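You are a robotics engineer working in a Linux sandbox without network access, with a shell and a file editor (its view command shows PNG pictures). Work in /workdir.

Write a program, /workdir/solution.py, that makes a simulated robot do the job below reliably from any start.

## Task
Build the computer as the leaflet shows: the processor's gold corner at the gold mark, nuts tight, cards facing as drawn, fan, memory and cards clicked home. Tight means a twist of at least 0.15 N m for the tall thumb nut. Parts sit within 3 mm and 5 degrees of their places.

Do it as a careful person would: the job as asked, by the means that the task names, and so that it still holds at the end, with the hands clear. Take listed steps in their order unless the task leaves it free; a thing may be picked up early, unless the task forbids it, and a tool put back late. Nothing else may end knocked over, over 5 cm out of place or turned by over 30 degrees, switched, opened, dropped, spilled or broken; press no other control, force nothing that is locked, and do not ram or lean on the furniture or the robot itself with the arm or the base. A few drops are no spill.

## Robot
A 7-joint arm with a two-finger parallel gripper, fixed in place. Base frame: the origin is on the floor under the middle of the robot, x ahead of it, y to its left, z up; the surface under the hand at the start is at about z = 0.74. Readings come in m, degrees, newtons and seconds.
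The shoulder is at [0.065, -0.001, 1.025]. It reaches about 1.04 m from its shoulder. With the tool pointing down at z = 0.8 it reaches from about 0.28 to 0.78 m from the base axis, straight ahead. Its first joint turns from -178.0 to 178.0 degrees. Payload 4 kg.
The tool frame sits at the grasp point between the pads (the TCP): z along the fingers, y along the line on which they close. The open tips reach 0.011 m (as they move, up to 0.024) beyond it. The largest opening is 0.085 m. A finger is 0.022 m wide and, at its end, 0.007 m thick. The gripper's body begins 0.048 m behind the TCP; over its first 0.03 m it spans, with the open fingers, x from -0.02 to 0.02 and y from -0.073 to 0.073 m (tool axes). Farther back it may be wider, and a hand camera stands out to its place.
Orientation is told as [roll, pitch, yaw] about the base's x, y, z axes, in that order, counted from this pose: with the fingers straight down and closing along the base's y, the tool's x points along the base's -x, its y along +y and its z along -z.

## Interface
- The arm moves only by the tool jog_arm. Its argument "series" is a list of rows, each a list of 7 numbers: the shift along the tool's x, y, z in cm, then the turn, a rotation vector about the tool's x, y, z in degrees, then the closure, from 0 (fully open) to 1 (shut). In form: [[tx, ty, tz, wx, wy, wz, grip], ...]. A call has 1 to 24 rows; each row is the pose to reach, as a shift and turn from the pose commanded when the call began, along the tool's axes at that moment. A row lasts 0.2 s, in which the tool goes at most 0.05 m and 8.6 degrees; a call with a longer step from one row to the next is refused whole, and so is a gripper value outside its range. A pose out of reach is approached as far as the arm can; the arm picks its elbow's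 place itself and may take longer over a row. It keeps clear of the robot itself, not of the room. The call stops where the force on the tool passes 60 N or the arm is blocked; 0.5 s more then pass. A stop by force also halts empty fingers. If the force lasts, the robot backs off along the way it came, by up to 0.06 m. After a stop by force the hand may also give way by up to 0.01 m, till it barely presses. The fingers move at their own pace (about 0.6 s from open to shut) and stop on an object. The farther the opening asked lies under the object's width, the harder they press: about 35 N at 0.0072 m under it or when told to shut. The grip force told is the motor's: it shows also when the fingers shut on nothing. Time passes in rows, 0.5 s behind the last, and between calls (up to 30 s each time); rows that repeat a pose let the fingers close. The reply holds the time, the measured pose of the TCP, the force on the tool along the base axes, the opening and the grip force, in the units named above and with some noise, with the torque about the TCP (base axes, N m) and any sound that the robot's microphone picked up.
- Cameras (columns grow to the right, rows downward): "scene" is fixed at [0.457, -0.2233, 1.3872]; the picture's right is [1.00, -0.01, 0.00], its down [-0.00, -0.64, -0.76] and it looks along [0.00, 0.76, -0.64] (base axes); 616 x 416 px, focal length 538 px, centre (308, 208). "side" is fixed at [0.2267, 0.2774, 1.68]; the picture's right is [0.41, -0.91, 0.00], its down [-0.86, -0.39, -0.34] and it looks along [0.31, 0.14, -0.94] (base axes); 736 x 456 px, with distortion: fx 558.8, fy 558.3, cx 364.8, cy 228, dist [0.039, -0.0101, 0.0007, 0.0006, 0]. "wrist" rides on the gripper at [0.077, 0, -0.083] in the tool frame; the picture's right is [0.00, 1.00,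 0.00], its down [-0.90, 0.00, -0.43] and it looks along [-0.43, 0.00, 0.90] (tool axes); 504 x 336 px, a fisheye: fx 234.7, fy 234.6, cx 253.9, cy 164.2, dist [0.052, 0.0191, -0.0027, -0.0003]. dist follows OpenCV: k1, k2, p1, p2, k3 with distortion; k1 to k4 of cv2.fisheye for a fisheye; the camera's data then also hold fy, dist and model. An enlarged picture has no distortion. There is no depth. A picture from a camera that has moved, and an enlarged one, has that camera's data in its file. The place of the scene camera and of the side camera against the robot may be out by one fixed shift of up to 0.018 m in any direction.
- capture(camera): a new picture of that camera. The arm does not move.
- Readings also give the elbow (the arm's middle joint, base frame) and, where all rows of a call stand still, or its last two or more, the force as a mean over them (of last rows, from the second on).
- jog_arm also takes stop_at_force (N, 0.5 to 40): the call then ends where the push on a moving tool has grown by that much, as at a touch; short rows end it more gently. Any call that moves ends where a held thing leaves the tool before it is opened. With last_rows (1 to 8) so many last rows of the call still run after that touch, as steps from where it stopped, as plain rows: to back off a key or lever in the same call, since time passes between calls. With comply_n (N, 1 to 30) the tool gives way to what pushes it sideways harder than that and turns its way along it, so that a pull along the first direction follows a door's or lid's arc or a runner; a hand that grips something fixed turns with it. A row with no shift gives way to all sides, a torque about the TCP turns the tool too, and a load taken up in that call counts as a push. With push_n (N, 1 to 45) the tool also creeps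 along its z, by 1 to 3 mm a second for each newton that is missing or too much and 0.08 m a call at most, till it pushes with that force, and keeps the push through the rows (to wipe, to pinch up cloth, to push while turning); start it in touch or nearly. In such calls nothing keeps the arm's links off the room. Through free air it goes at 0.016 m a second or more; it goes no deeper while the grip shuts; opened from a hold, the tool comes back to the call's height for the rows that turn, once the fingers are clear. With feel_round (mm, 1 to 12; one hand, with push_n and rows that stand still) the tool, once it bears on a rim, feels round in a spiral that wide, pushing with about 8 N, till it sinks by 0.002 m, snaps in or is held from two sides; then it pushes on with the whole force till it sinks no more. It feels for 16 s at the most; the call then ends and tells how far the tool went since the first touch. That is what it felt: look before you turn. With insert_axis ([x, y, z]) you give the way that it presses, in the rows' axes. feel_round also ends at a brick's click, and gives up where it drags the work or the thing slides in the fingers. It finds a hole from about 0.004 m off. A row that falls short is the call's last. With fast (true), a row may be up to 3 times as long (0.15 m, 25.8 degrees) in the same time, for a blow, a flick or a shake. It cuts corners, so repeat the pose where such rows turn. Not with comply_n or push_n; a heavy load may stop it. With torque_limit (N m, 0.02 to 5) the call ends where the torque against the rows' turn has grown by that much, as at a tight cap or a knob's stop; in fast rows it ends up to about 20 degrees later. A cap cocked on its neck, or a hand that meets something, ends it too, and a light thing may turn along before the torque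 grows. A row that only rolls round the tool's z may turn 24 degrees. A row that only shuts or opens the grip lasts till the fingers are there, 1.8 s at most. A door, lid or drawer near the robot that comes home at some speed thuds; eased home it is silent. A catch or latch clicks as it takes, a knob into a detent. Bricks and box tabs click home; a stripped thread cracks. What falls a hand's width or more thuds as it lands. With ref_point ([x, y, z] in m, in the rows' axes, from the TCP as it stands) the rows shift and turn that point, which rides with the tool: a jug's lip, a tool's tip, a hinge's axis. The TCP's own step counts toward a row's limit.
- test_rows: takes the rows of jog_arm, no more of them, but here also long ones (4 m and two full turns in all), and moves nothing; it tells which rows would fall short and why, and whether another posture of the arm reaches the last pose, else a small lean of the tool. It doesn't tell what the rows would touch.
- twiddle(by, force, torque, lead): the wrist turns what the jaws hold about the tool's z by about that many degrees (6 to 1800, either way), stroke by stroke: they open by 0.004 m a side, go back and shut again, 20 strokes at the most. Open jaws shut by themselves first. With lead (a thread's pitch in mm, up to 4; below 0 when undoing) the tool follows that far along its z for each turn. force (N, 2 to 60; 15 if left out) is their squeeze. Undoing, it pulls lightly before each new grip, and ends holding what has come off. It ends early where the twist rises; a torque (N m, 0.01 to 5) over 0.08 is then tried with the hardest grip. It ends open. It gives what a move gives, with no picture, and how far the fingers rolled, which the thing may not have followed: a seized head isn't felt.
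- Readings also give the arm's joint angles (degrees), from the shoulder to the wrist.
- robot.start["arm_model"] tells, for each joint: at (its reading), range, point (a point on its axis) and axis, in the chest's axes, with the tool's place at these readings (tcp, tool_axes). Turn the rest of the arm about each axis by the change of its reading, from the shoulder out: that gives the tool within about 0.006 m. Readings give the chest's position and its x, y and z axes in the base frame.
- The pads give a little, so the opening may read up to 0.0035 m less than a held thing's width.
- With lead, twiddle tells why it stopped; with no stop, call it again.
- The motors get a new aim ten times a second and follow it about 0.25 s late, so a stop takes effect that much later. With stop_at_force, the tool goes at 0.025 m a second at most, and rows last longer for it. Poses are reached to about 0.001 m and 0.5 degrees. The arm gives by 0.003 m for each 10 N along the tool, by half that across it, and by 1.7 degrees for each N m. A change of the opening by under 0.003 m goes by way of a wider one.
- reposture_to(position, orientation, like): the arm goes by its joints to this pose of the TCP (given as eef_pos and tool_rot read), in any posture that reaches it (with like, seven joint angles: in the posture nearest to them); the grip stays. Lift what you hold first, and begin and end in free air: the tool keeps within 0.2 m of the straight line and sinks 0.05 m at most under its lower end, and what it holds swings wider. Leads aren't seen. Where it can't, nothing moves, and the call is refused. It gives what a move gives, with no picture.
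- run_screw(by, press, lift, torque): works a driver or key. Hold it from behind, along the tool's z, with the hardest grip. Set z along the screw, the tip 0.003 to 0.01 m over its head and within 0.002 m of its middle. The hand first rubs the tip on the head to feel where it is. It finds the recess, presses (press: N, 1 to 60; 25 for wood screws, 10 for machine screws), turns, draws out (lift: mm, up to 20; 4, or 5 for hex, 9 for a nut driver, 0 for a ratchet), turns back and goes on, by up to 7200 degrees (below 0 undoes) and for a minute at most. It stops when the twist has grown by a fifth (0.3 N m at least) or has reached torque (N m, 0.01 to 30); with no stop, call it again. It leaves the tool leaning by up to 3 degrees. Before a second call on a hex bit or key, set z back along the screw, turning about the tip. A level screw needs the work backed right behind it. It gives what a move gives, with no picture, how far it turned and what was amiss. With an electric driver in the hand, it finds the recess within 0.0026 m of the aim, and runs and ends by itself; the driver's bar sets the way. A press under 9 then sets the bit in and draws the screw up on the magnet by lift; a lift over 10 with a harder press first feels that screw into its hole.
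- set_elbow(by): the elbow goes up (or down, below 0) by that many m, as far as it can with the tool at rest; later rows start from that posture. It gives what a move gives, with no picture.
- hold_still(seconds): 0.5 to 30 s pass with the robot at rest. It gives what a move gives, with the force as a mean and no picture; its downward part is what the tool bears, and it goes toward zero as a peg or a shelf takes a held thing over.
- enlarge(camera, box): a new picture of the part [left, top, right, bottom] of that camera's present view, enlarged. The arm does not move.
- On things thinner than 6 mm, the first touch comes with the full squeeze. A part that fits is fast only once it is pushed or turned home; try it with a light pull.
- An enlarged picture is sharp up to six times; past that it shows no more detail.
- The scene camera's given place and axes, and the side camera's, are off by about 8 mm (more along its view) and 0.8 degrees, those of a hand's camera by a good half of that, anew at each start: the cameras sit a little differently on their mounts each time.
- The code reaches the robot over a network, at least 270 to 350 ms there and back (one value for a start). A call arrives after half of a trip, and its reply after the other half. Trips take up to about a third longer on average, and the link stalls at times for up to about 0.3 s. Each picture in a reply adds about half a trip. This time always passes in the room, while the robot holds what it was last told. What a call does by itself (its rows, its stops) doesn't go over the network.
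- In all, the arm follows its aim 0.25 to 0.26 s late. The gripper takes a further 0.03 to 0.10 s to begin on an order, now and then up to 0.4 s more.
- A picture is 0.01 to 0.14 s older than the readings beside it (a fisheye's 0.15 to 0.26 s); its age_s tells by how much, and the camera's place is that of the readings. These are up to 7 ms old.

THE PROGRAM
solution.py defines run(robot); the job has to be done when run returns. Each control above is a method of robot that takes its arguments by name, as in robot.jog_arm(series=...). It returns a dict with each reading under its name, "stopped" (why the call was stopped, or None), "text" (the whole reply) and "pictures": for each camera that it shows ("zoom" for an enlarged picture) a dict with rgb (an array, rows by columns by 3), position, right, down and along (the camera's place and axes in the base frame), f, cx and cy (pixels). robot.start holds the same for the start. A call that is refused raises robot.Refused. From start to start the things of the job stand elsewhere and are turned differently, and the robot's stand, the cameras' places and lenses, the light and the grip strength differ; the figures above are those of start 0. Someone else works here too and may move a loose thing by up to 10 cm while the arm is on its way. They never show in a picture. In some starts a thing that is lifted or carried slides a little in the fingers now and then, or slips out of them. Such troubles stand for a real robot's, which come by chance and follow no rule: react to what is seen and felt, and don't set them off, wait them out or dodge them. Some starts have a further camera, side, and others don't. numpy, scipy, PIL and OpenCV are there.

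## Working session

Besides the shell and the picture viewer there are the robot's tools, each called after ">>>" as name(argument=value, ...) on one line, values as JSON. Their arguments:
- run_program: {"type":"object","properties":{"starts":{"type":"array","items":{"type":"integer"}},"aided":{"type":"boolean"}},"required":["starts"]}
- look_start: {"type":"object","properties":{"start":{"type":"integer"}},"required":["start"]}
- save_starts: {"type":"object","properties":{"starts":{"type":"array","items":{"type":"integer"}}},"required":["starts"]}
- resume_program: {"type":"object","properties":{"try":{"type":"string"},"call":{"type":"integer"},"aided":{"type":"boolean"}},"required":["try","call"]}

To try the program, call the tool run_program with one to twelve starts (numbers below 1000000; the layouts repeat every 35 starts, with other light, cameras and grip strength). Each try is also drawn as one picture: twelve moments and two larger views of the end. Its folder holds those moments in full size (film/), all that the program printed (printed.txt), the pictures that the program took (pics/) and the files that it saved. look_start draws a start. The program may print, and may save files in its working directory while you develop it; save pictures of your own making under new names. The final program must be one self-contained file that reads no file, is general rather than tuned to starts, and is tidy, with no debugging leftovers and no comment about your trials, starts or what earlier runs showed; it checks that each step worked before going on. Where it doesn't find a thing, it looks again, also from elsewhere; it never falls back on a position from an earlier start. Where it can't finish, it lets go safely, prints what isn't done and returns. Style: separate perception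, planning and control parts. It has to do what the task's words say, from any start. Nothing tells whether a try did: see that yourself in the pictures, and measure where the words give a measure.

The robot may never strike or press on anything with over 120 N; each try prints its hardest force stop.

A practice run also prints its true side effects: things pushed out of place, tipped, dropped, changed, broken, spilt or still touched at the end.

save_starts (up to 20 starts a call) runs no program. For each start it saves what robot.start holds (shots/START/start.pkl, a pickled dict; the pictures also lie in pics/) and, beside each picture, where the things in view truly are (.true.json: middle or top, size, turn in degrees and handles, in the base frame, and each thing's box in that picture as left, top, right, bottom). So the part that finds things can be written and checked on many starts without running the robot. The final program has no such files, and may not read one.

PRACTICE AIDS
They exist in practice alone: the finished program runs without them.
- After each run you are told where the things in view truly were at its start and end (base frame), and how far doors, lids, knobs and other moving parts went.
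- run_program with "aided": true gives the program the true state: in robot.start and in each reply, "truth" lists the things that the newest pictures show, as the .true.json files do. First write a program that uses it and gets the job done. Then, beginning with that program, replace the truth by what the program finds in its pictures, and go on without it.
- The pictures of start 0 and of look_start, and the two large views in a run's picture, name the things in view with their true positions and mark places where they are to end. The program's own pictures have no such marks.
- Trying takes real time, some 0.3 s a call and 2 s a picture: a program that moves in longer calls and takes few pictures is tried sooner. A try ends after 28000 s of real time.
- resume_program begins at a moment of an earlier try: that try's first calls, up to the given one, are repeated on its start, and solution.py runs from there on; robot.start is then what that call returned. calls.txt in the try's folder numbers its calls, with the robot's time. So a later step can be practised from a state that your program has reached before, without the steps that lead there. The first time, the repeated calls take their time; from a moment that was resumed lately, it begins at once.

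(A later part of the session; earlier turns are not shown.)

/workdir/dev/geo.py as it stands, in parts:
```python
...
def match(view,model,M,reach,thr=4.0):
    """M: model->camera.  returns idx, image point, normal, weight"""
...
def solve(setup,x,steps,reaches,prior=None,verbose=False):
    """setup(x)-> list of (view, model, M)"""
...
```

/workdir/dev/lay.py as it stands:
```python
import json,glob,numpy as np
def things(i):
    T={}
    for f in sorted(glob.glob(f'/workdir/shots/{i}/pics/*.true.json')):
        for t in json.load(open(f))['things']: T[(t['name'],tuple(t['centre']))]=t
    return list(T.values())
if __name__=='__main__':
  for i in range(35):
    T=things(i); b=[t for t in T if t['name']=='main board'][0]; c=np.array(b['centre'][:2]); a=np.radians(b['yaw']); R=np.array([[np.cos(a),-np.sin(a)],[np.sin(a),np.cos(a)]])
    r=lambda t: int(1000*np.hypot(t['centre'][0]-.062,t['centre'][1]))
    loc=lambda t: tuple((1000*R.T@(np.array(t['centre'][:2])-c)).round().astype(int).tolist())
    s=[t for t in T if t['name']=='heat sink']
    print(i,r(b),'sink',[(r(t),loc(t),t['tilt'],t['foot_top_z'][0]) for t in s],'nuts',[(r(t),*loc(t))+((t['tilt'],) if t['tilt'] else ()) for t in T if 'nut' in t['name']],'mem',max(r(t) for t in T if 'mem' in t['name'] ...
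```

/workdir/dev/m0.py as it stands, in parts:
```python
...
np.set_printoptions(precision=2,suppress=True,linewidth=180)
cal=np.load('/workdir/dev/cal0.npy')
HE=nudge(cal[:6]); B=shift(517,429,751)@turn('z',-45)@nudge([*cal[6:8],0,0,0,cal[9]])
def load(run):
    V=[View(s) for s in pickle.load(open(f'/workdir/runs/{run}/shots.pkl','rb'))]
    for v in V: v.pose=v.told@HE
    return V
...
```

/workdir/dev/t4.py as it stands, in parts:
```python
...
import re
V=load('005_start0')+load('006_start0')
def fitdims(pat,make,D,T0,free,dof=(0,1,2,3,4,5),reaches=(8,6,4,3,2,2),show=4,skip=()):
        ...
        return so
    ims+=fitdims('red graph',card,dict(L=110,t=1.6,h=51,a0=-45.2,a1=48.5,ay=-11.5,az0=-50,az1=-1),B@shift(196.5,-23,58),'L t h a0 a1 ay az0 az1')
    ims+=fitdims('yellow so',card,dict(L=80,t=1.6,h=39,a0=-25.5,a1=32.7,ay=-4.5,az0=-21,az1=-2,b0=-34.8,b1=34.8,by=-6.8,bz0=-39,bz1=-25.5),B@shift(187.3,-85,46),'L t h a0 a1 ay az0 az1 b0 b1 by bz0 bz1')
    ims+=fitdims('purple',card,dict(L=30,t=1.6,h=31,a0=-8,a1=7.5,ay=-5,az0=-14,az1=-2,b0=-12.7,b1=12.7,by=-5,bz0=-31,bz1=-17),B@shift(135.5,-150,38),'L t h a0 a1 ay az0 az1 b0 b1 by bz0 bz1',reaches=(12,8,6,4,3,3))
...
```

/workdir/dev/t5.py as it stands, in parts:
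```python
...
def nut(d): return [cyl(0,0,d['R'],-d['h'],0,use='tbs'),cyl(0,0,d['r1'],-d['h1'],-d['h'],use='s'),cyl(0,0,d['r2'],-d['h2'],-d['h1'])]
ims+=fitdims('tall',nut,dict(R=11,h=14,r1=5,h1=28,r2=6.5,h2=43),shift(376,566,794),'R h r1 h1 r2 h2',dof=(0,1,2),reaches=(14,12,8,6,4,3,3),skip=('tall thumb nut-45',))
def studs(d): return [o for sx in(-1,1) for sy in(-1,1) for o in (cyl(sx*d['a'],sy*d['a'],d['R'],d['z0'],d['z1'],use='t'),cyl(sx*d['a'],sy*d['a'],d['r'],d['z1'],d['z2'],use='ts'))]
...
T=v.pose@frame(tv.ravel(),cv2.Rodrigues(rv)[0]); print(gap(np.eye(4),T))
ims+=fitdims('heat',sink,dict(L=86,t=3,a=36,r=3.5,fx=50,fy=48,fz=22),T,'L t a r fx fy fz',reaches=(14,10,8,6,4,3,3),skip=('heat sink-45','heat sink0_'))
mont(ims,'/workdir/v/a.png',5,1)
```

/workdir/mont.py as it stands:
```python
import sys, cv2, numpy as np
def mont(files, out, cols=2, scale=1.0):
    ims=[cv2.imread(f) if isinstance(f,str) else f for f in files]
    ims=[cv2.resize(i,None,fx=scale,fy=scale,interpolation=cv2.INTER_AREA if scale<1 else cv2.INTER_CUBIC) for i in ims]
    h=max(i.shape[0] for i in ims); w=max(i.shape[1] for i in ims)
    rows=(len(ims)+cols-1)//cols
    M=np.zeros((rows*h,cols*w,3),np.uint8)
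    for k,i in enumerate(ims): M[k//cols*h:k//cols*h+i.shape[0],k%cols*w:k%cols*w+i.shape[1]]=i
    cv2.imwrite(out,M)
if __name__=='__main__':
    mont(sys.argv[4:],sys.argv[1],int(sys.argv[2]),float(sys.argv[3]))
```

View /workdir/v/a.png

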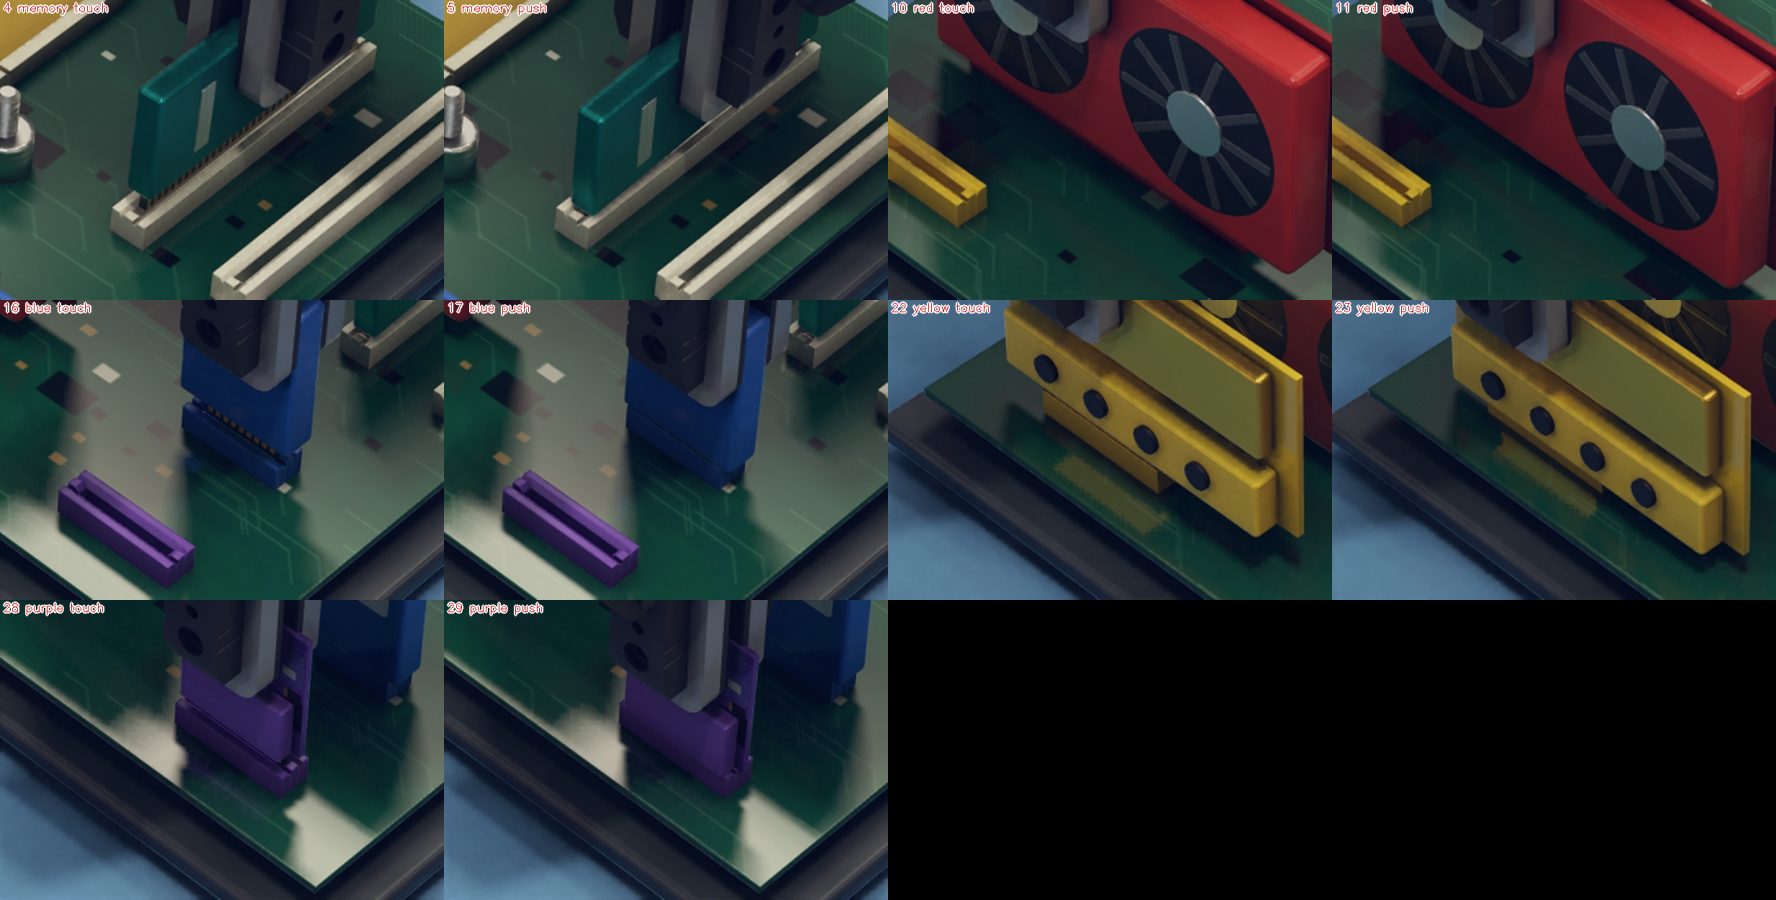

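```bash
cd /workdir; mkdir -p src; cat > src/a_geometry.py <<'EOF'
"""Builds the computer that the leaflet shows.

Lengths are in mm and angles in degrees. Poses are 4 x 4 matrices in the
robot's base frame. The file has five parts: geometry, the kit's shapes,
perception, planning and control; the job itself is at the end.
"""
from dataclasses import dataclass, field

import cv2
import numpy as np
from scipy.spatial.transform import Rotation


class Setback(Exception):
    """A step did not work as expected; it may be tried again."""


# ---------------------------------------------------------------- geometry

UP = np.array([0., 0., 1.])


def unit(v):
    return v / (np.linalg.norm(v, axis=-1, keepdims=True) + 1e-12)


def wrap(angle, period=360):
    return (angle + period / 2) % period - period / 2


def frame(place=(0, 0, 0), axes=np.eye(3)):
    pose = np.eye(4)
    pose[:3, :3], pose[:3, 3] = axes, place
    return pose


def shift(x=0., y=0., z=0.):
    return frame((x, y, z))


def nudge(step):
    """The pose of a shift and a rotation vector; the inverse of gap."""
    return frame(step[:3], Rotation.from_rotvec(step[3:6], degrees=True).as_matrix())


def turn(axis, angle):
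    return nudge([0, 0, 0, *(angle * np.eye(3)['xyz'.index(axis)])])


def inv(pose):
    return frame(-pose[:3, :3].T @ pose[:3, 3], pose[:3, :3].T)


def apply(pose, points):
    return np.asarray(points, float) @ pose[:3, :3].T + pose[:3, 3]


def gap(a, b):
    """Shift and rotation vector from pose a to pose b, in the axes of a."""
    d = inv(a) @ b
    return np.r_[d[:3, 3], Rotation.from_matrix(d[:3, :3]).as_rotvec(degrees=True)]


def raised(pose, height):
    return shift(z=height) @ pose


def yaw_of(pose):
    return np.degrees(np.arctan2(pose[1, 0], pose[0, 0]))


def tilt_of(pose):
    return np.degrees(np.arccos(np.clip(pose[2, 2], -1, 1)))


def apart(a, b):
    """Level distance between two poses."""
    return np.linalg.norm(a[:2, 3] - b[:2, 3])


class Solid:
    """A convex prism along z, with the edges that a camera can make out.

    edges names them: t(op), b(ottom), s(ides). The sides of a smooth solid
    show only as its outline; rounding is the radius of the edges.
    """

    def __init__(self, outline, z0, z1, edges='tbs', smooth=False, rounding=0., hides=True):
        here = np.array(outline, float)
        count, there = len(here), np.roll(here, -1, 0)
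        way = unit(there - here)
        side, up = np.c_[way[:, 1], -way[:, 0], np.zeros(count)], np.tile(UP, (count, 1))
        low, high = np.c_[here, np.full(count, z0)], np.c_[here, np.full(count, z1)]
        kinds = {'t': (high, np.roll(high, -1, 0), up, side, True),
                 'b': (low, np.roll(low, -1, 0), -up, side, True),
                 's': (low, high, side, np.roll(side, 1, 0), not smooth)}
        self.edges = [(*kinds[k][:4], np.full(count, kinds[k][4]), np.full(count, rounding * kinds[k][4]))
                      for k in edges]
        self.normals = np.r_[side, [UP, -UP]]
        self.levels = np.r_[(side * low).sum(1), z1, -z0]
        self.corners, self.hides = np.r_[low, high], hides

    def blocks(self, eye, points):
        """Which points the solid hides from the eye."""
        room = self.levels - .05 - self.normals @ eye
        rate = (points - eye) @ self.normals.T
        reach = room / np.where(rate == 0, 1e-12, rate)
        enter, leave = np.where(rate < 0, reach, 0).max(1), np.where(rate >= 0, reach, 1).min(1)
        return np.maximum(enter, 0) < np.minimum(leave, 1)

    def distance(self, points):
        """A lower bound of the distance to each point; negative inside."""
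        return (points @ self.normals.T - self.levels).max(-1)


def box(x0, x1, y0, y1, z0, z1, **options):
    x0, x1, y0, y1 = *sorted((x0, x1)), *sorted((y0, y1))
    return Solid([(x0, y0), (x1, y0), (x1, y1), (x0, y1)], z0, z1, **options)


def slab(x, y, length, width, z0, z1, **options):
    return box(x - length / 2, x + length / 2, y - width / 2, y + width / 2, z0, z1, **options)


def cylinder(x, y, radius, z0, z1, facets=32, **options):
    a = np.arange(facets) * 2 * np.pi / facets
    return Solid(np.c_[x + radius * np.cos(a), y + radius * np.sin(a)], z0, z1, smooth=True, **options)


def ring(x, y, radius, z, facets=24):
    return cylinder(x, y, radius, z - .1, z, facets, edges='t', hides=False)


class Shape:
    """Solids together, with their edges cut into sample points."""

    def __init__(self, solids, step=1.):
        self.solids = solids
        start, end, face1, face2, sharp, rounding = (
            np.concatenate(column) for column in zip(*(e for s in solids for e in s.edges)))
        counts = np.maximum(1, np.linalg.norm(end - start, axis=1) // step).astype(int)
        edge = np.repeat(np.arange(len(counts)), counts)
        share = np.concatenate([(np.arange(n) + .5) / n for n in counts])
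        self.points = start[edge] + (end - start)[edge] * share[:, None]
        self.ways = unit(end - start)[edge]
        self.face1, self.face2 = face1[edge], face2[edge]
        self.sharp, self.rounding = sharp[edge], rounding[edge]
        self.corners = np.concatenate([s.corners for s in solids])
        self.middle = (self.corners.min(0) + self.corners.max(0)) / 2
        self.radius = np.linalg.norm(self.corners - self.middle, axis=1).max()

    def seen_from(self, eye):
        """The edge points that show from there, their directions, and which are outline."""
        sight = eye - self.points
        front1, front2 = (self.face1 * sight).sum(1) > 0, (self.face2 * sight).sum(1) > 0
        shown = (front1 != front2) | (front1 & front2 & self.sharp)
        for solid in self.solids:
            if solid.hides:
                shown[shown] = ~solid.blocks(eye, self.points[shown])
        outline, ways = (front1 != front2)[shown], self.ways[shown]
        corner, across = (self.face1 + self.face2)[shown], unit(np.cross(ways, sight[shown]))
        across *= np.sign((across * corner).sum(1))[:, None]
        bulge = np.where(outline[:, None], across, unit(corner)) - corner
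        return self.points[shown] + self.rounding[shown, None] * bulge, ways, outline
EOF
cat > /tmp/t.py <<'EOF'
import sys,pickle,time; sys.path[:0]=['/workdir','/workdir/dev','/workdir/src']
from a_geometry import *
from lay import things
from mont import mont
class View:
    def __init__(s,pic):
        s.rgb=pic['rgb']; s.f=np.array([pic['f'],pic.get('fy',pic['f'])]); s.c=np.array([pic['cx'],pic['cy']])-.5; s.pic=pic
        u,_,vt=np.linalg.svd(np.array([pic['right'],pic['down'],pic['along']]).T); s.pose=frame(1000*np.array(pic['position']),u@vt)
    def pix(s,P):
        q=apply(inv(s.pose),P); return q[...,:2]/np.maximum(q[...,2:],1)*s.f+s.c
SL=[(-90,32,8,70.4,'w'),(-66,32,8,70.4,'w'),(66,32,8,70.4,'w'),(90,32,8,70.4,'w'),(0,32,46.7,46.7,'w'),(0,32,38,38,'y'),(-40,-38,76.3,8,'r'),(-62,-72,32.4,8,'y'),(66,-38,24.3,8,'b'),(66,-72,28.3,8,'p')]
COL=dict(w=(190,185,165),y=(170,135,30),r=(150,25,35),b=(30,70,140),p=(80,40,120),g=(20,65,45))
def opp(rgb):
    l=np.log(rgb.astype('f4')+20); return np.stack([l.mean(-1),1.5*(l[...,0]-l[...,1]),1.5*(l[...,1]-l[...,2])],-1)
def templates(res):
    g=np.arange(-150,150.1,1.); X,Y=np.meshgrid(g,g); im=np.zeros(X.shape+(3,),'f4'); im[:]=COL['g']
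    for x,y,l,w,c in SL: im[(abs(X-x)<l/2)&(abs(Y-y)<w/2)]=COL[c]
    f=opp(cv2.GaussianBlur(im,(0,0),2.5)); m=(abs(X)<103)&(abs(Y)<88); f=(f-f[m].mean(0))*m[...,None]; n=int(300/res)|1
    for yaw in range(-180,180,4):
        A=cv2.getRotationMatrix2D((150,150),-yaw,1/res); A[:,2]+=n//2-150; t=cv2.warpAffine(f,A,(n,n)); yield yaw,t/np.linalg.norm(t)
def find(v,res=4):
    g=np.arange(-900,900,res); X,Y=np.meshgrid(g,g); uv=v.pix(np.stack([X,Y,0*X+773],-1)).astype('f4')
    f=opp(cv2.remap(cv2.GaussianBlur(v.rgb,(0,0),1),uv[...,0],uv[...,1],cv2.INTER_LINEAR,borderMode=cv2.BORDER_REPLICATE))
    k=int(190/res)|1; sd=np.sqrt((cv2.blur(f*f,(k,k))-cv2.blur(f,(k,k))**2).sum(-1).clip(0)+.03)*k
    best=[]
    for yaw,t in T:
        s=cv2.matchTemplate(f,t,cv2.TM_CCORR); h=len(t)//2; s/=sd[h:-h,h:-h]; j,i=np.unravel_index(s.argmax(),s.shape); best.append((s[j,i],g[i+h],g[j+h],yaw))
    return sorted(best)[::-1]
T=list(templates(4))
for i in range(35):
    s=pickle.load(open(f'shots/{i}/start.pkl','rb')); b=[t for t in things(i) if t['name']=='main board'][0]; out=[]
    for c in('scene','side'):
        if c not in s['pictures']: continue
        t=time.time(); R=find(View(s['pictures'][c])); r=R[0]; o=[q for q in R if np.hypot(q[1]-r[1],q[2]-r[2])>30 or abs(wrap(q[3]-r[3]))>20][0]
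        out.append('%s %.2f/%.2f d %d %d %d'%(c,r[0],o[0],r[1]-1000*b['centre'][0],r[2]-1000*b['centre'][1],r[3]-b['yaw']))
    print(i,*out,sep=' | ')
print(time.time()-t)
EOF
python3 /tmp/t.py
```

```text
0 | scene 0.64/0.32 d 3 11 1 | side 0.63/0.28 d -1 3 1
1 | scene 0.66/0.26 d 0 4 1 | side 0.40/0.33 d 0 4 1
2 | scene 0.67/0.30 d 12 -15 -3 | side 0.65/0.27 d 4 1 1
3 | scene 0.61/0.27 d 1 -3 2 | side 0.60/0.28 d 9 1 2
4 | scene 0.70/0.29 d -9 2 1 | side 0.68/0.30 d -5 2 1
5 | scene 0.67/0.34 d 7 15 1 | side 0.61/0.29 d -17 -5 1
6 | scene 0.67/0.29 d -8 41 1 | side 0.68/0.30 d 4 5 1
7 | scene 0.75/0.33 d 3 -3 0 | side 0.34/0.26 d -1 -15 0
8 | scene 0.68/0.32 d 0 -11 1 | side 0.65/0.27 d 0 5 1
9 | scene 0.70/0.30 d -8 -16 -3 | side 0.41/0.28 d -4 8 1
10 | scene 0.64/0.28 d -5 -15 -1 | side 0.66/0.27 d -1 1 -1
11 | scene 0.66/0.26 d 12 7 1 | side 0.35/0.30 d 8 -5 1
12 | scene 0.66/0.29 d 7 -3 1 | side 0.62/0.28 d -5 5 1
13 | scene 0.65/0.28 d -14 -17 0 | side 0.69/0.30 d 22 3 0
14 | scene 0.65/0.30 d 17 -8 -2 | side 0.50/0.32 d 1 -8 2
15 | scene 0.66/0.29 d 0 -3 1 | side 0.43/0.28 d 0 -3 1
16 | scene 0.61/0.26 d 3 29 -3 | side 0.64/0.26 d -1 5 1
17 | scene 0.66/0.26 d -7 -1 -2 | side 0.64/0.30 d 5 3 2
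18 | scene 0.63/0.31 d 25 13 1 | side 0.42/0.30 d 9 5 1
19 | scene 0.63/0.27 d 0 -7 2 | side 0.46/0.33 d 8 -19 2
20 | scene 0.61/0.30 d -13 -7 1 | side 0.42/0.29 d -1 -3 1
21 | scene 0.75/0.33 d -10 13 -1 | side 0.45/0.34 d -2 -7 -1
22 | scene 0.66/0.29 d 6 29 1 | side 0.66/0.29 d 2 -3 1
23 | scene 0.66/0.29 d 5 -4 1 | side 0.30/0.29 d 5 0 1
24 | scene 0.68/0.28 d 0 6 1 | side 0.67/0.29 d 8 -2 1
25 | scene 0.70/0.32 d 7 8 1 | side 0.29/0.27 d -1 4 1
26 | scene 0.67/0.27 d 0 0 -2 | side 0.71/0.30 d -4 -4 -2
27 | scene 0.72/0.31 d -16 3 1 | side 0.65/0.30 d -8 -1 1
28 | scene 0.69/0.28 d 3 -3 1 | side 0.42/0.25 d -9 1 1
29 | scene 0.64/0.28 d -1 -9 1 | side 0.30/0.29 d 11 51 -135
30 | scene 0.71/0.31 d -6 23 0 | side 0.38/0.26 d -2 -5 0
31 | scene 0.60/0.29 d 7 -3 1 | side 0.64/0.28 d -5 9 1
32 | scene 0.71/0.31 d 8 -12 1 | side 0.60/0.26 d 0 -8 1
33 | scene 0.71/0.30 d 23 -9 -2 | side 0.45/0.33 d -5 11 -2
34 | scene 0.68/0.30 d 5 4 -2 | side 0.48/0.27 d 1 8 -2
2.406144142150879
```

```bash
cd /workdir; cat > src/c_fit.py <<'EOF'
from a_geometry import *
#>>

# -------------------------------------------------------------- perception

class View:
    """A picture with its camera. told is the camera's pose as reported, pose the corrected one."""

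    def __init__(self, picture):
        self.rgb, self.model = picture['rgb'], picture.get('model')
        self.size = np.array(self.rgb.shape[1::-1])
        self.focal = np.array([picture['f'], picture.get('fy', picture['f'])])
        self.centre = np.array([picture['cx'], picture['cy']]) - .5
        self.lens = np.array(picture.get('dist', ()))
        left, _, right = np.linalg.svd(np.array([picture[k] for k in ('right', 'down', 'along')]).T)
        self.told = self.pose = frame(1000 * np.array(picture['position']), left @ right)
        self.smooth = cv2.GaussianBlur(self.rgb.astype('f4'), (0, 0), .7)
        self.tool, self.screens = None, []

    def pixels(self, points):
        """Where points given in the camera's frame show."""
        if self.model == 'fisheye':
            angle = np.arctan2(np.linalg.norm(points[..., :2], axis=-1, keepdims=True), points[..., 2:])
            angle = np.minimum(angle, 1.5)
            flat = unit(points[..., :2]) * angle * np.polyval([*self.lens[::-1], 1], angle ** 2)
        else:
            flat = points[..., :2] / np.maximum(points[..., 2:], 1)
            if self.lens.size:
                flat = flat * np.polyval([*self.lens[1::-1], 1], np.minimum((flat ** 2).sum(-1, keepdims=True), 1))
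        return flat * self.focal + self.centre

    def project(self, points):
        return self.pixels(apply(inv(self.pose), points))

    def shows(self, points, margin=2):
        """Which points lie in the picture and are not behind a screen, such as a finger."""
        pixels = self.project(points)
        clear = ((pixels > margin) & (pixels < self.size - 1 - margin)).all(-1)
        for pose, solids in self.screens:
            back = inv(pose)
            for solid in solids:
                clear[clear] = ~solid.blocks(apply(back, self.pose[:3, 3]), apply(back, points[clear]))
        return clear

    def sample(self, pixels, image=None):
        pixels = pixels.astype('f4')
        return cv2.remap(self.smooth if image is None else image, pixels[..., 0], pixels[..., 1],
                         cv2.INTER_CUBIC if image is None else cv2.INTER_LINEAR, borderMode=cv2.BORDER_REPLICATE)

    def edges(self, shape, pose, margin=2):
        """The shape's edge points in view: own coordinates, pixels, normals, and which are outline."""
        points, ways, outline = shape.seen_from(apply(inv(pose), self.pose[:3, 3]))
        keep = self.shows(apply(pose, points), margin)
        points, ways = points[keep], ways[keep]
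        pixels = self.project(apply(pose, points))
        along = unit(self.project(apply(pose, points + .1 * ways)) - pixels)
        return points, pixels, along[:, ::-1] * [-1, 1], outline[keep]


def match_edges(view, shape, pose, reach):
    """Pairs each edge point of the shape with the picture's edge within reach pixels of it."""
    points, pixels, normals, outline = view.edges(shape, pose, reach + 3)
    if not len(points):
        return points, pixels, normals, np.zeros(0)
    offsets, along = np.arange(-reach - 1, reach + 1.01, .5), normals[:, ::-1] * [1, -1]
    line = pixels[:, None] + offsets[:, None] * normals[:, None]
    profile = sum(view.sample(line + k * along[:, None]) for k in (-1.5, 0, 1.5)) / 3
    slope = np.linalg.norm(profile[:, 2:] - profile[:, :-2], axis=2)
    before, peak, after, offsets = slope[:, :-2], slope[:, 1:-1], slope[:, 2:], offsets[2:-2]
    merit = np.where((peak > before) & (peak >= after) & (peak > 3),
                     np.sqrt(peak) * np.exp(-.5 * (offsets / (.6 * reach)) ** 2), 0)
    best = np.arange(len(points)), merit.argmax(1)
    before, peak, after = before[best], peak[best], after[best]
    offset = offsets[best[1]] + .25 * (before - after) / np.minimum(before - 2 * peak + after, -1e-6)
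    weight = (merit[best] > 0) * np.minimum(peak, 20) / 20 * np.where(outline, 1, .5)
    return points, pixels + (offset * (weight > 0))[:, None] * normals, normals, weight


def adjust(views, shape, pose, freedom, mount_freedom=None, reaches=(12, 8, 6, 4, 3, 2)):
    """Moves the shape, and if asked the camera on its mount, till its edges lie on those in the views.

    The freedoms tell how far each of the six coordinates is expected to be out. Returns the
    pose, the camera's correction and the share of edge points that found an edge to lie on.
    """
    freedom = np.r_[freedom, () if mount_freedom is None else mount_freedom]
    stiffness, change = np.diag(1 / (freedom + 1e-4) ** 2), np.zeros(len(freedom))
    cameras, support = [view.pose for view in views], 0.

    def place(x):
        if mount_freedom is not None:
            for view, camera in zip(views, cameras):
                view.pose = camera @ nudge(x[6:])
        return pose @ nudge(x[:6])

    def misses(x):
        at = place(x)
        return np.concatenate([((view.project(apply(at, points)) - found) * normals).sum(1)
                               for view, (points, found, normals, _) in zip(views, pairs)])

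    for reach in reaches:
        at = place(change)
        pairs = [match_edges(view, shape, at, reach) for view in views]
        strength, miss = np.concatenate([p[3] for p in pairs]), misses(change)
        if len(miss) < 20:
            support = 0.
            break
        slopes = np.stack([(misses(change + d) - miss) / .01 for d in .01 * np.eye(len(change))], 1)
        step = np.zeros(len(change))
        for k in range(8):
            weight = strength / (1 + ((miss + slopes @ step) / max(.5, .5 * reach * .7 ** k)) ** 2)
            step = -np.linalg.solve(slopes.T @ (slopes * weight[:, None]) + stiffness,
                                    slopes.T @ (weight * miss) + stiffness @ change)
        change += step
        support = np.mean((strength > 0) & (abs(miss + slopes @ step) < 1.2))
    return place(change), nudge(np.r_[change[6:], np.zeros(6)]), support
EOF
cat > dev/dims.py <<'EOF'
import sys,pickle,time,re; sys.path[:0]=['/workdir','/workdir/dev','/workdir/src']
from c_fit import *
from mont import mont
np.set_printoptions(precision=2,suppress=True,linewidth=180)
cal=np.load('/workdir/dev/cal0.npy')
HE=nudge(cal[:6]); B=shift(517,429,751)@turn('z',-45)@nudge([*cal[6:8],0,0,0,cal[9]])
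def load(run):
    V=[]
    for s in pickle.load(open(f'/workdir/runs/{run}/shots.pkl','rb')):
        v=View(s); v.tag=s['tag']; v.pose=v.told@HE; v.pic=s; V.append(v)
    return V
def draw(v,shape,T,sc=1.5,col=(0,255,255),im=None):
    if im is None: im=cv2.resize(v.rgb[...,::-1],None,fx=sc,fy=sc,interpolation=cv2.INTER_CUBIC)
    for u in v.edges(shape,T)[1]:
        u=(u+.5)*sc-.5; cv2.circle(im,(int(u[0]*16),int(u[1]*16)),12,col,-1,cv2.LINE_AA,4)
    return im
def cost(vs,m,T):
    c=[]
    for v in vs:
        p,f,n,w=match_edges(v,m,T,3); e=((v.project(apply(T,p))-f)*n).sum(1); c.append(np.where(w>0,w*np.exp(-.5*(e/.6)**2),0))
    return np.concatenate(c).mean()
def fitdims(vs,make,D,T,free,fr=(3,3,3,0,0,3),rounds=3):
    D=dict(D); T=adjust(vs,Shape(make(D)),T,fr)[0]; best=cost(vs,Shape(make(D)),T); c0=best
    for st in (.4,.2,.1)[:rounds]:
        for k in free.split():
            for sg in (1,-1):
                moved=False
                while True:
                    E={**D,k:round(D[k]+sg*st,2)}; m=Shape(make(E)); U=adjust(vs,m,T,fr,reaches=(3,))[0]; c=cost(vs,m,U)
                    if c>best+2e-4: best,D,T,moved=c,E,U,True
                    else: break
                if moved: break
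    m=Shape(make(D)); print(gap(B,T),D,round(c0,3),round(best,3),'support',round(adjust(vs,m,T,fr,reaches=(2,))[2],2),flush=True); return m,T
if __name__=='__main__':
    V=load('005_start0')+load('006_start0'); ims=[]
    def go(pat,*a,**k):
        vs=[v for v in V if re.match(pat,v.tag) and v.tag not in('tall thumb nut-45','heat sink-45')]; print(pat,end=' '); m,T=fitdims(vs,*a,**k); ims.extend(draw(vs[i],m,T,.8) for i in (0,3,-1))
    def card(d):
        so=[slab(0,0,d['L'],d['t'],-d['h'],0,rounding=d['r'])]
        for k in 'ab':
            if k+'0' in d: so.append(box(d[k+'0'],d[k+'1'],d[k+'y'],-d['t']/2,d[k+'z0'],d[k+'z1'],rounding=d[k+'r']))
        return so
    go('memory',card,dict(L=68,t=6,h=25.6,r=1),B@shift(145.4,65,32.4)@turn('z',90),'r L t h')
    go('blue fl',card,dict(L=28,t=8,h=38,r=1),B@shift(220.3,-150,44),'r L t h')
    go('red graph',card,dict(L=110,t=1.6,h=52,r=0,a0=-45.5,a1=49.5,ay=-11.8,az0=-51.8,az1=-2.4,ar=1),B@shift(196.1,-22.8,58.4),'ar L h a0 a1 ay az0 az1')
    go('yellow so',card,dict(L=80,t=1.6,h=40,r=0,a0=-25.8,a1=33.5,ay=-4.8,az0=-21.7,az1=-2.4,ar=.6,b0=-34.8,b1=34.8,by=-6.8,bz0=-39.3,bz1=-26.5,br=.6),B@shift(187.2,-85,46.3),'ar br L h a0 a1 ay az0 az1 b0 b1 by bz0 bz1')
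    go('purple',card,dict(L=30,t=1.6,h=32,r=0,a0=-8,a1=8,ay=-4.8,az0=-15,az1=-3.1,ar=.6,b0=-13,b1=13,by=-4.8,bz0=-32,bz1=-17.4,br=.6),B@shift(135.3,-149.8,38.3),'ar br L h a0 a1 ay az0 az1 b0 b1 by bz0 bz1')
    go('proc',lambda d:[slab(0,0,d['L'],d['L'],-d['h'],0,rounding=d['r'])],dict(L=37.6,h=6,r=.4),B@shift(-75,-150,16.3)@turn('z',4),'r L h')
    go('orange',lambda d:[slab(0,0,d['L'],d['L'],-d['h'],0,rounding=d['r']),ring(0,0,d['R'],d['zr'],48),ring(0,0,d['hub'],d['zh'])],dict(L=50,h=15,r=2,R=23.3,zr=0,hub=8.5,zh=0),B@shift(15,-153,15)@turn('z',5),'r L h R zr hub zh')
    mont(ims,'/workdir/v/a.png',6,.8)
EOF
time python3 dev/dims.py
```

```text
memory [145.16  64.96  32.46   0.     0.    90.05] {'L': 67.6, 't': 6, 'h': 25.4, 'r': 0.9} 0.355 0.377 support 0.77
blue fl [ 220.25 -149.81   44.27    0.      0.      0.04] {'L': 28, 't': 8, 'h': 38.3, 'r': 0.9} 0.333 0.364 support 0.62
red graph [196.13 -22.78  58.42  -0.     0.     0.02] {'L': 109.6, 't': 1.6, 'h': 52, 'r': 0, 'a0': -45.9, 'a1': 49.9, 'ay': -11.8, 'az0': -52.0, 'az1': -2.2, 'ar': 1.8} 0.488 0.524 support 0.89
yellow so [187.25 -84.87  46.36  -0.     0.     0.03] {'L': 79.8, 't': 1.6, 'h': 40.1, 'r': 0, 'a0': -25.8, 'a1': 33.2, 'ay': -4.8, 'az0': -21.7, 'az1': -2.4, 'ar': 0.3, 'b0': -34.6, 'b1': 34.4, 'by': -6.8, 'bz0': -39.2, 'bz1': -26.7, 'br': 0.0} 0.502 0.541 support 0.89
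purple [ 135.26 -149.84   38.34   -0.      0.      0.01] {'L': 29.8, 't': 1.6, 'h': 31.8, 'r': 0, 'a0': -8, 'a1': 8, 'ay': -4.8, 'az0': -15, 'az1': -3.1, 'ar': 0.5, 'b0': -12.8, 'b1': 13, 'by': -4.8, 'bz0': -32, 'bz1': -17.5, 'br': 0.0} 0.344 0.372 support 0.73
proc [ -74.93 -150.11   16.4     0.      0.      4.04] {'L': 37.4, 'h': 6.2, 'r': 0.5} 0.386 0.428 support 0.76
orange [  15.27 -152.89   14.86   -0.      0.      5.  ] {'L': 50.2, 'h': 15.3, 'r': 2.2, 'R': 22.9, 'zr': -0.4, 'hub': 8.9, 'zh': -0.4} 0.203 0.274 support 0.5
real	0m12.335s
user	0m11.872s
sys	0m0.530s
```

View /workdir/v/a.png

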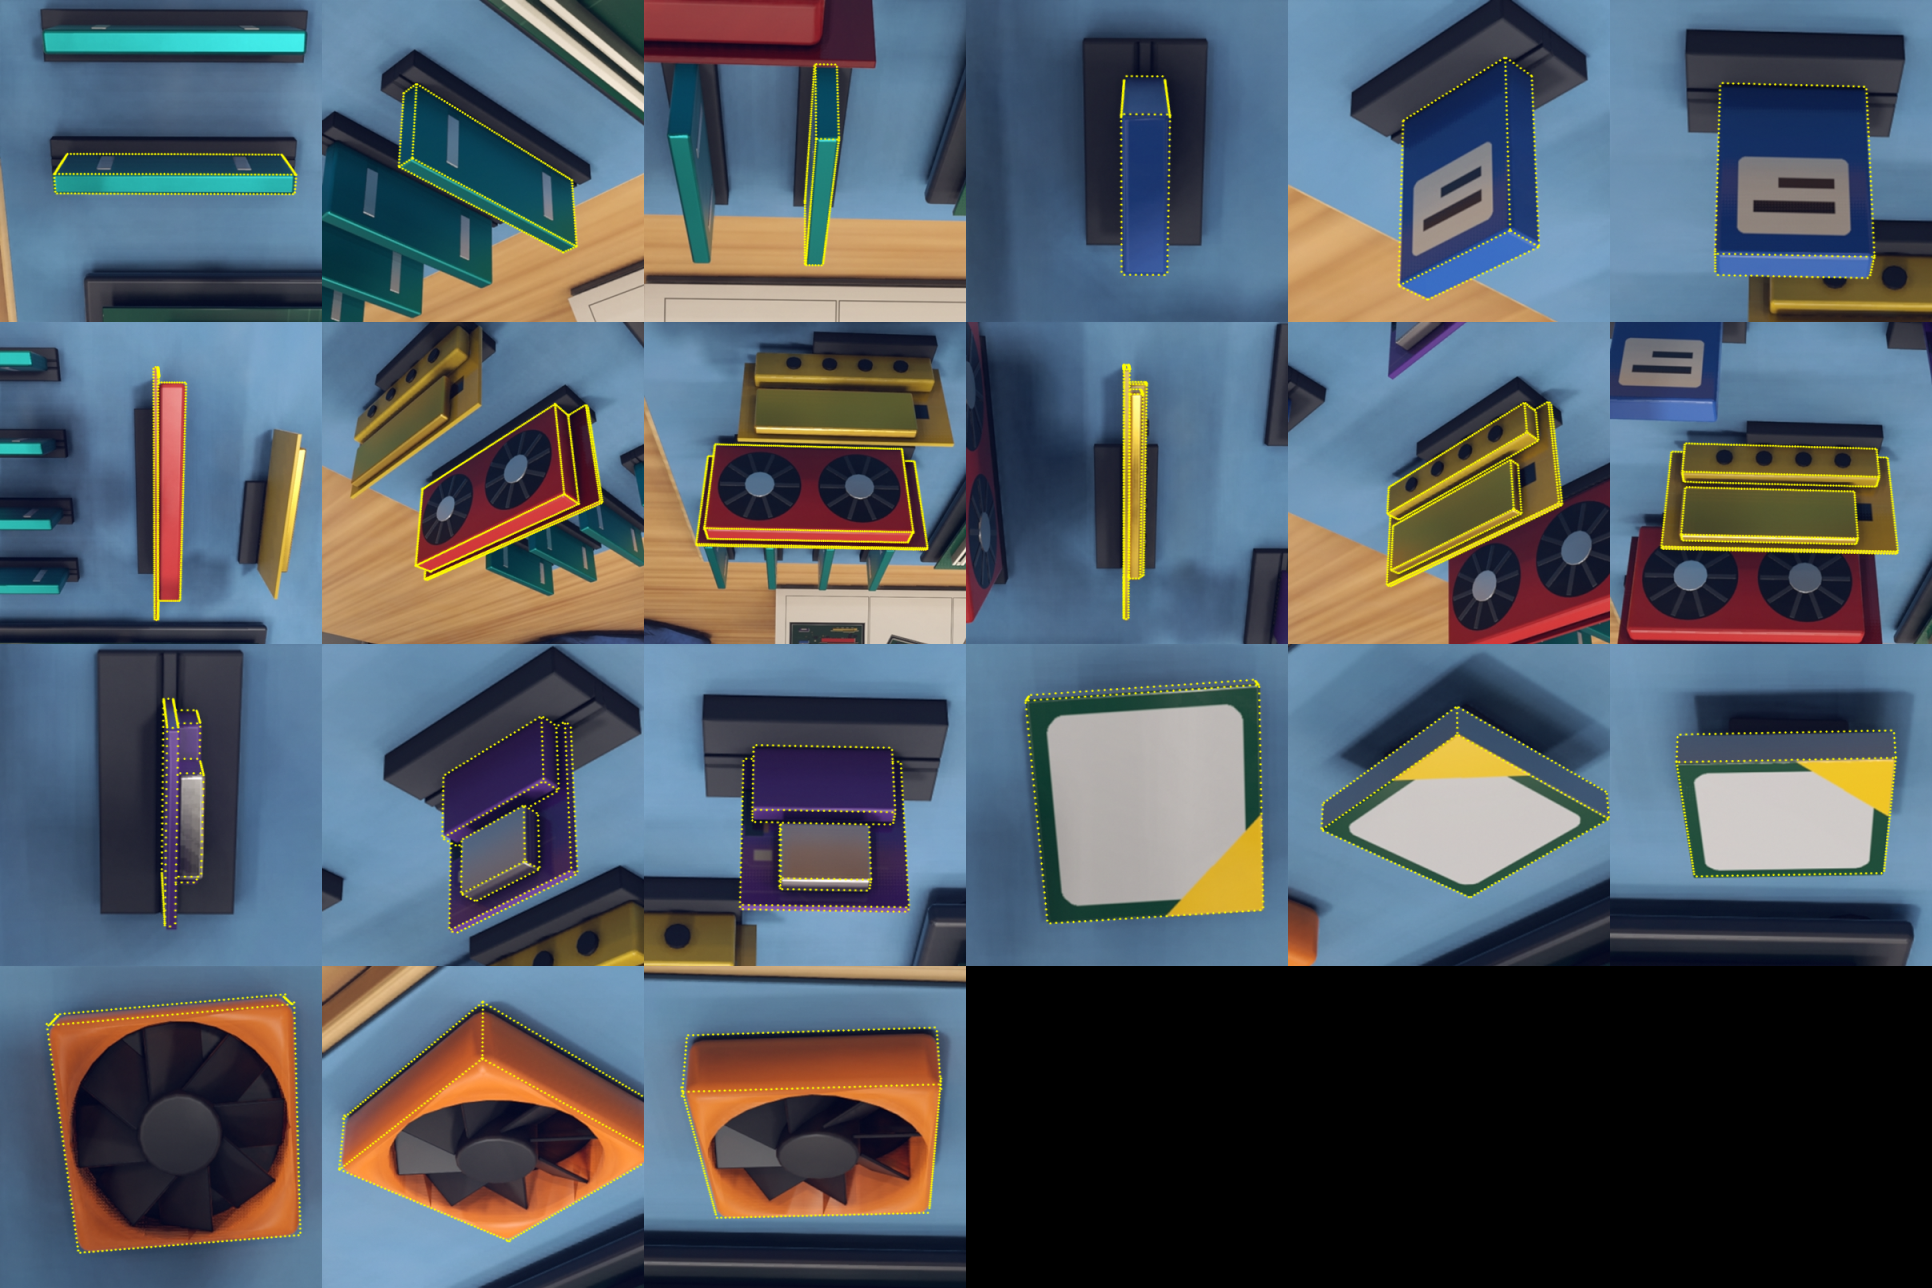

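```bash
cd /workdir; cat > /tmp/t.py <<'EOF'
import sys; sys.path.insert(0,'/workdir/dev')
from dims import *
V=load('005_start0')+load('006_start0'); ims=[]
vs=[v for v in V if re.match('board|main',v.tag)]
def slots(d):
    k=dict(edges='t'); so=[slab(0,32,46.7,46.7,17.5,22.9,**k)]+[slab(x,32,7.85,70.4,17.5,24.5,**k) for x in(-90,-66,66,90)]
    return so+[slab(x,y,l,7.85,17.5,24.5,**k) for x,y,l in((-40,-38,76.3),(-62,-72,32.4),(66,-38,24.3),(66,-72,28.3))]
def bd(d): return slots(d)+[slab(0,0,d['pl'],d['pw'],15.9,d['pz'],edges='t'),slab(0,0,d['L'],d['W'],0,d['bz'],edges='tb',rounding=d['r'])]
m,T=fitdims(vs[::2],bd,dict(pl=205,pw=180,pz=17.5,L=215,W=190,bz=10,r=1.5),B,'pl pw pz L W bz r',fr=(0,0,0,0,0,0))
mont([draw(vs[i],m,T,1.6) for i in (3,-4)],'v/a.png',2,1)
EOF
python3 /tmp/t.py
```

```text
[ 0. -0. -0. -0.  0.  0.] {'pl': 205.2, 'pw': 181.8, 'pz': 17.0, 'L': 214.8, 'W': 189.8, 'bz': 10, 'r': 1.5} 0.596 0.636 support 0.91
```

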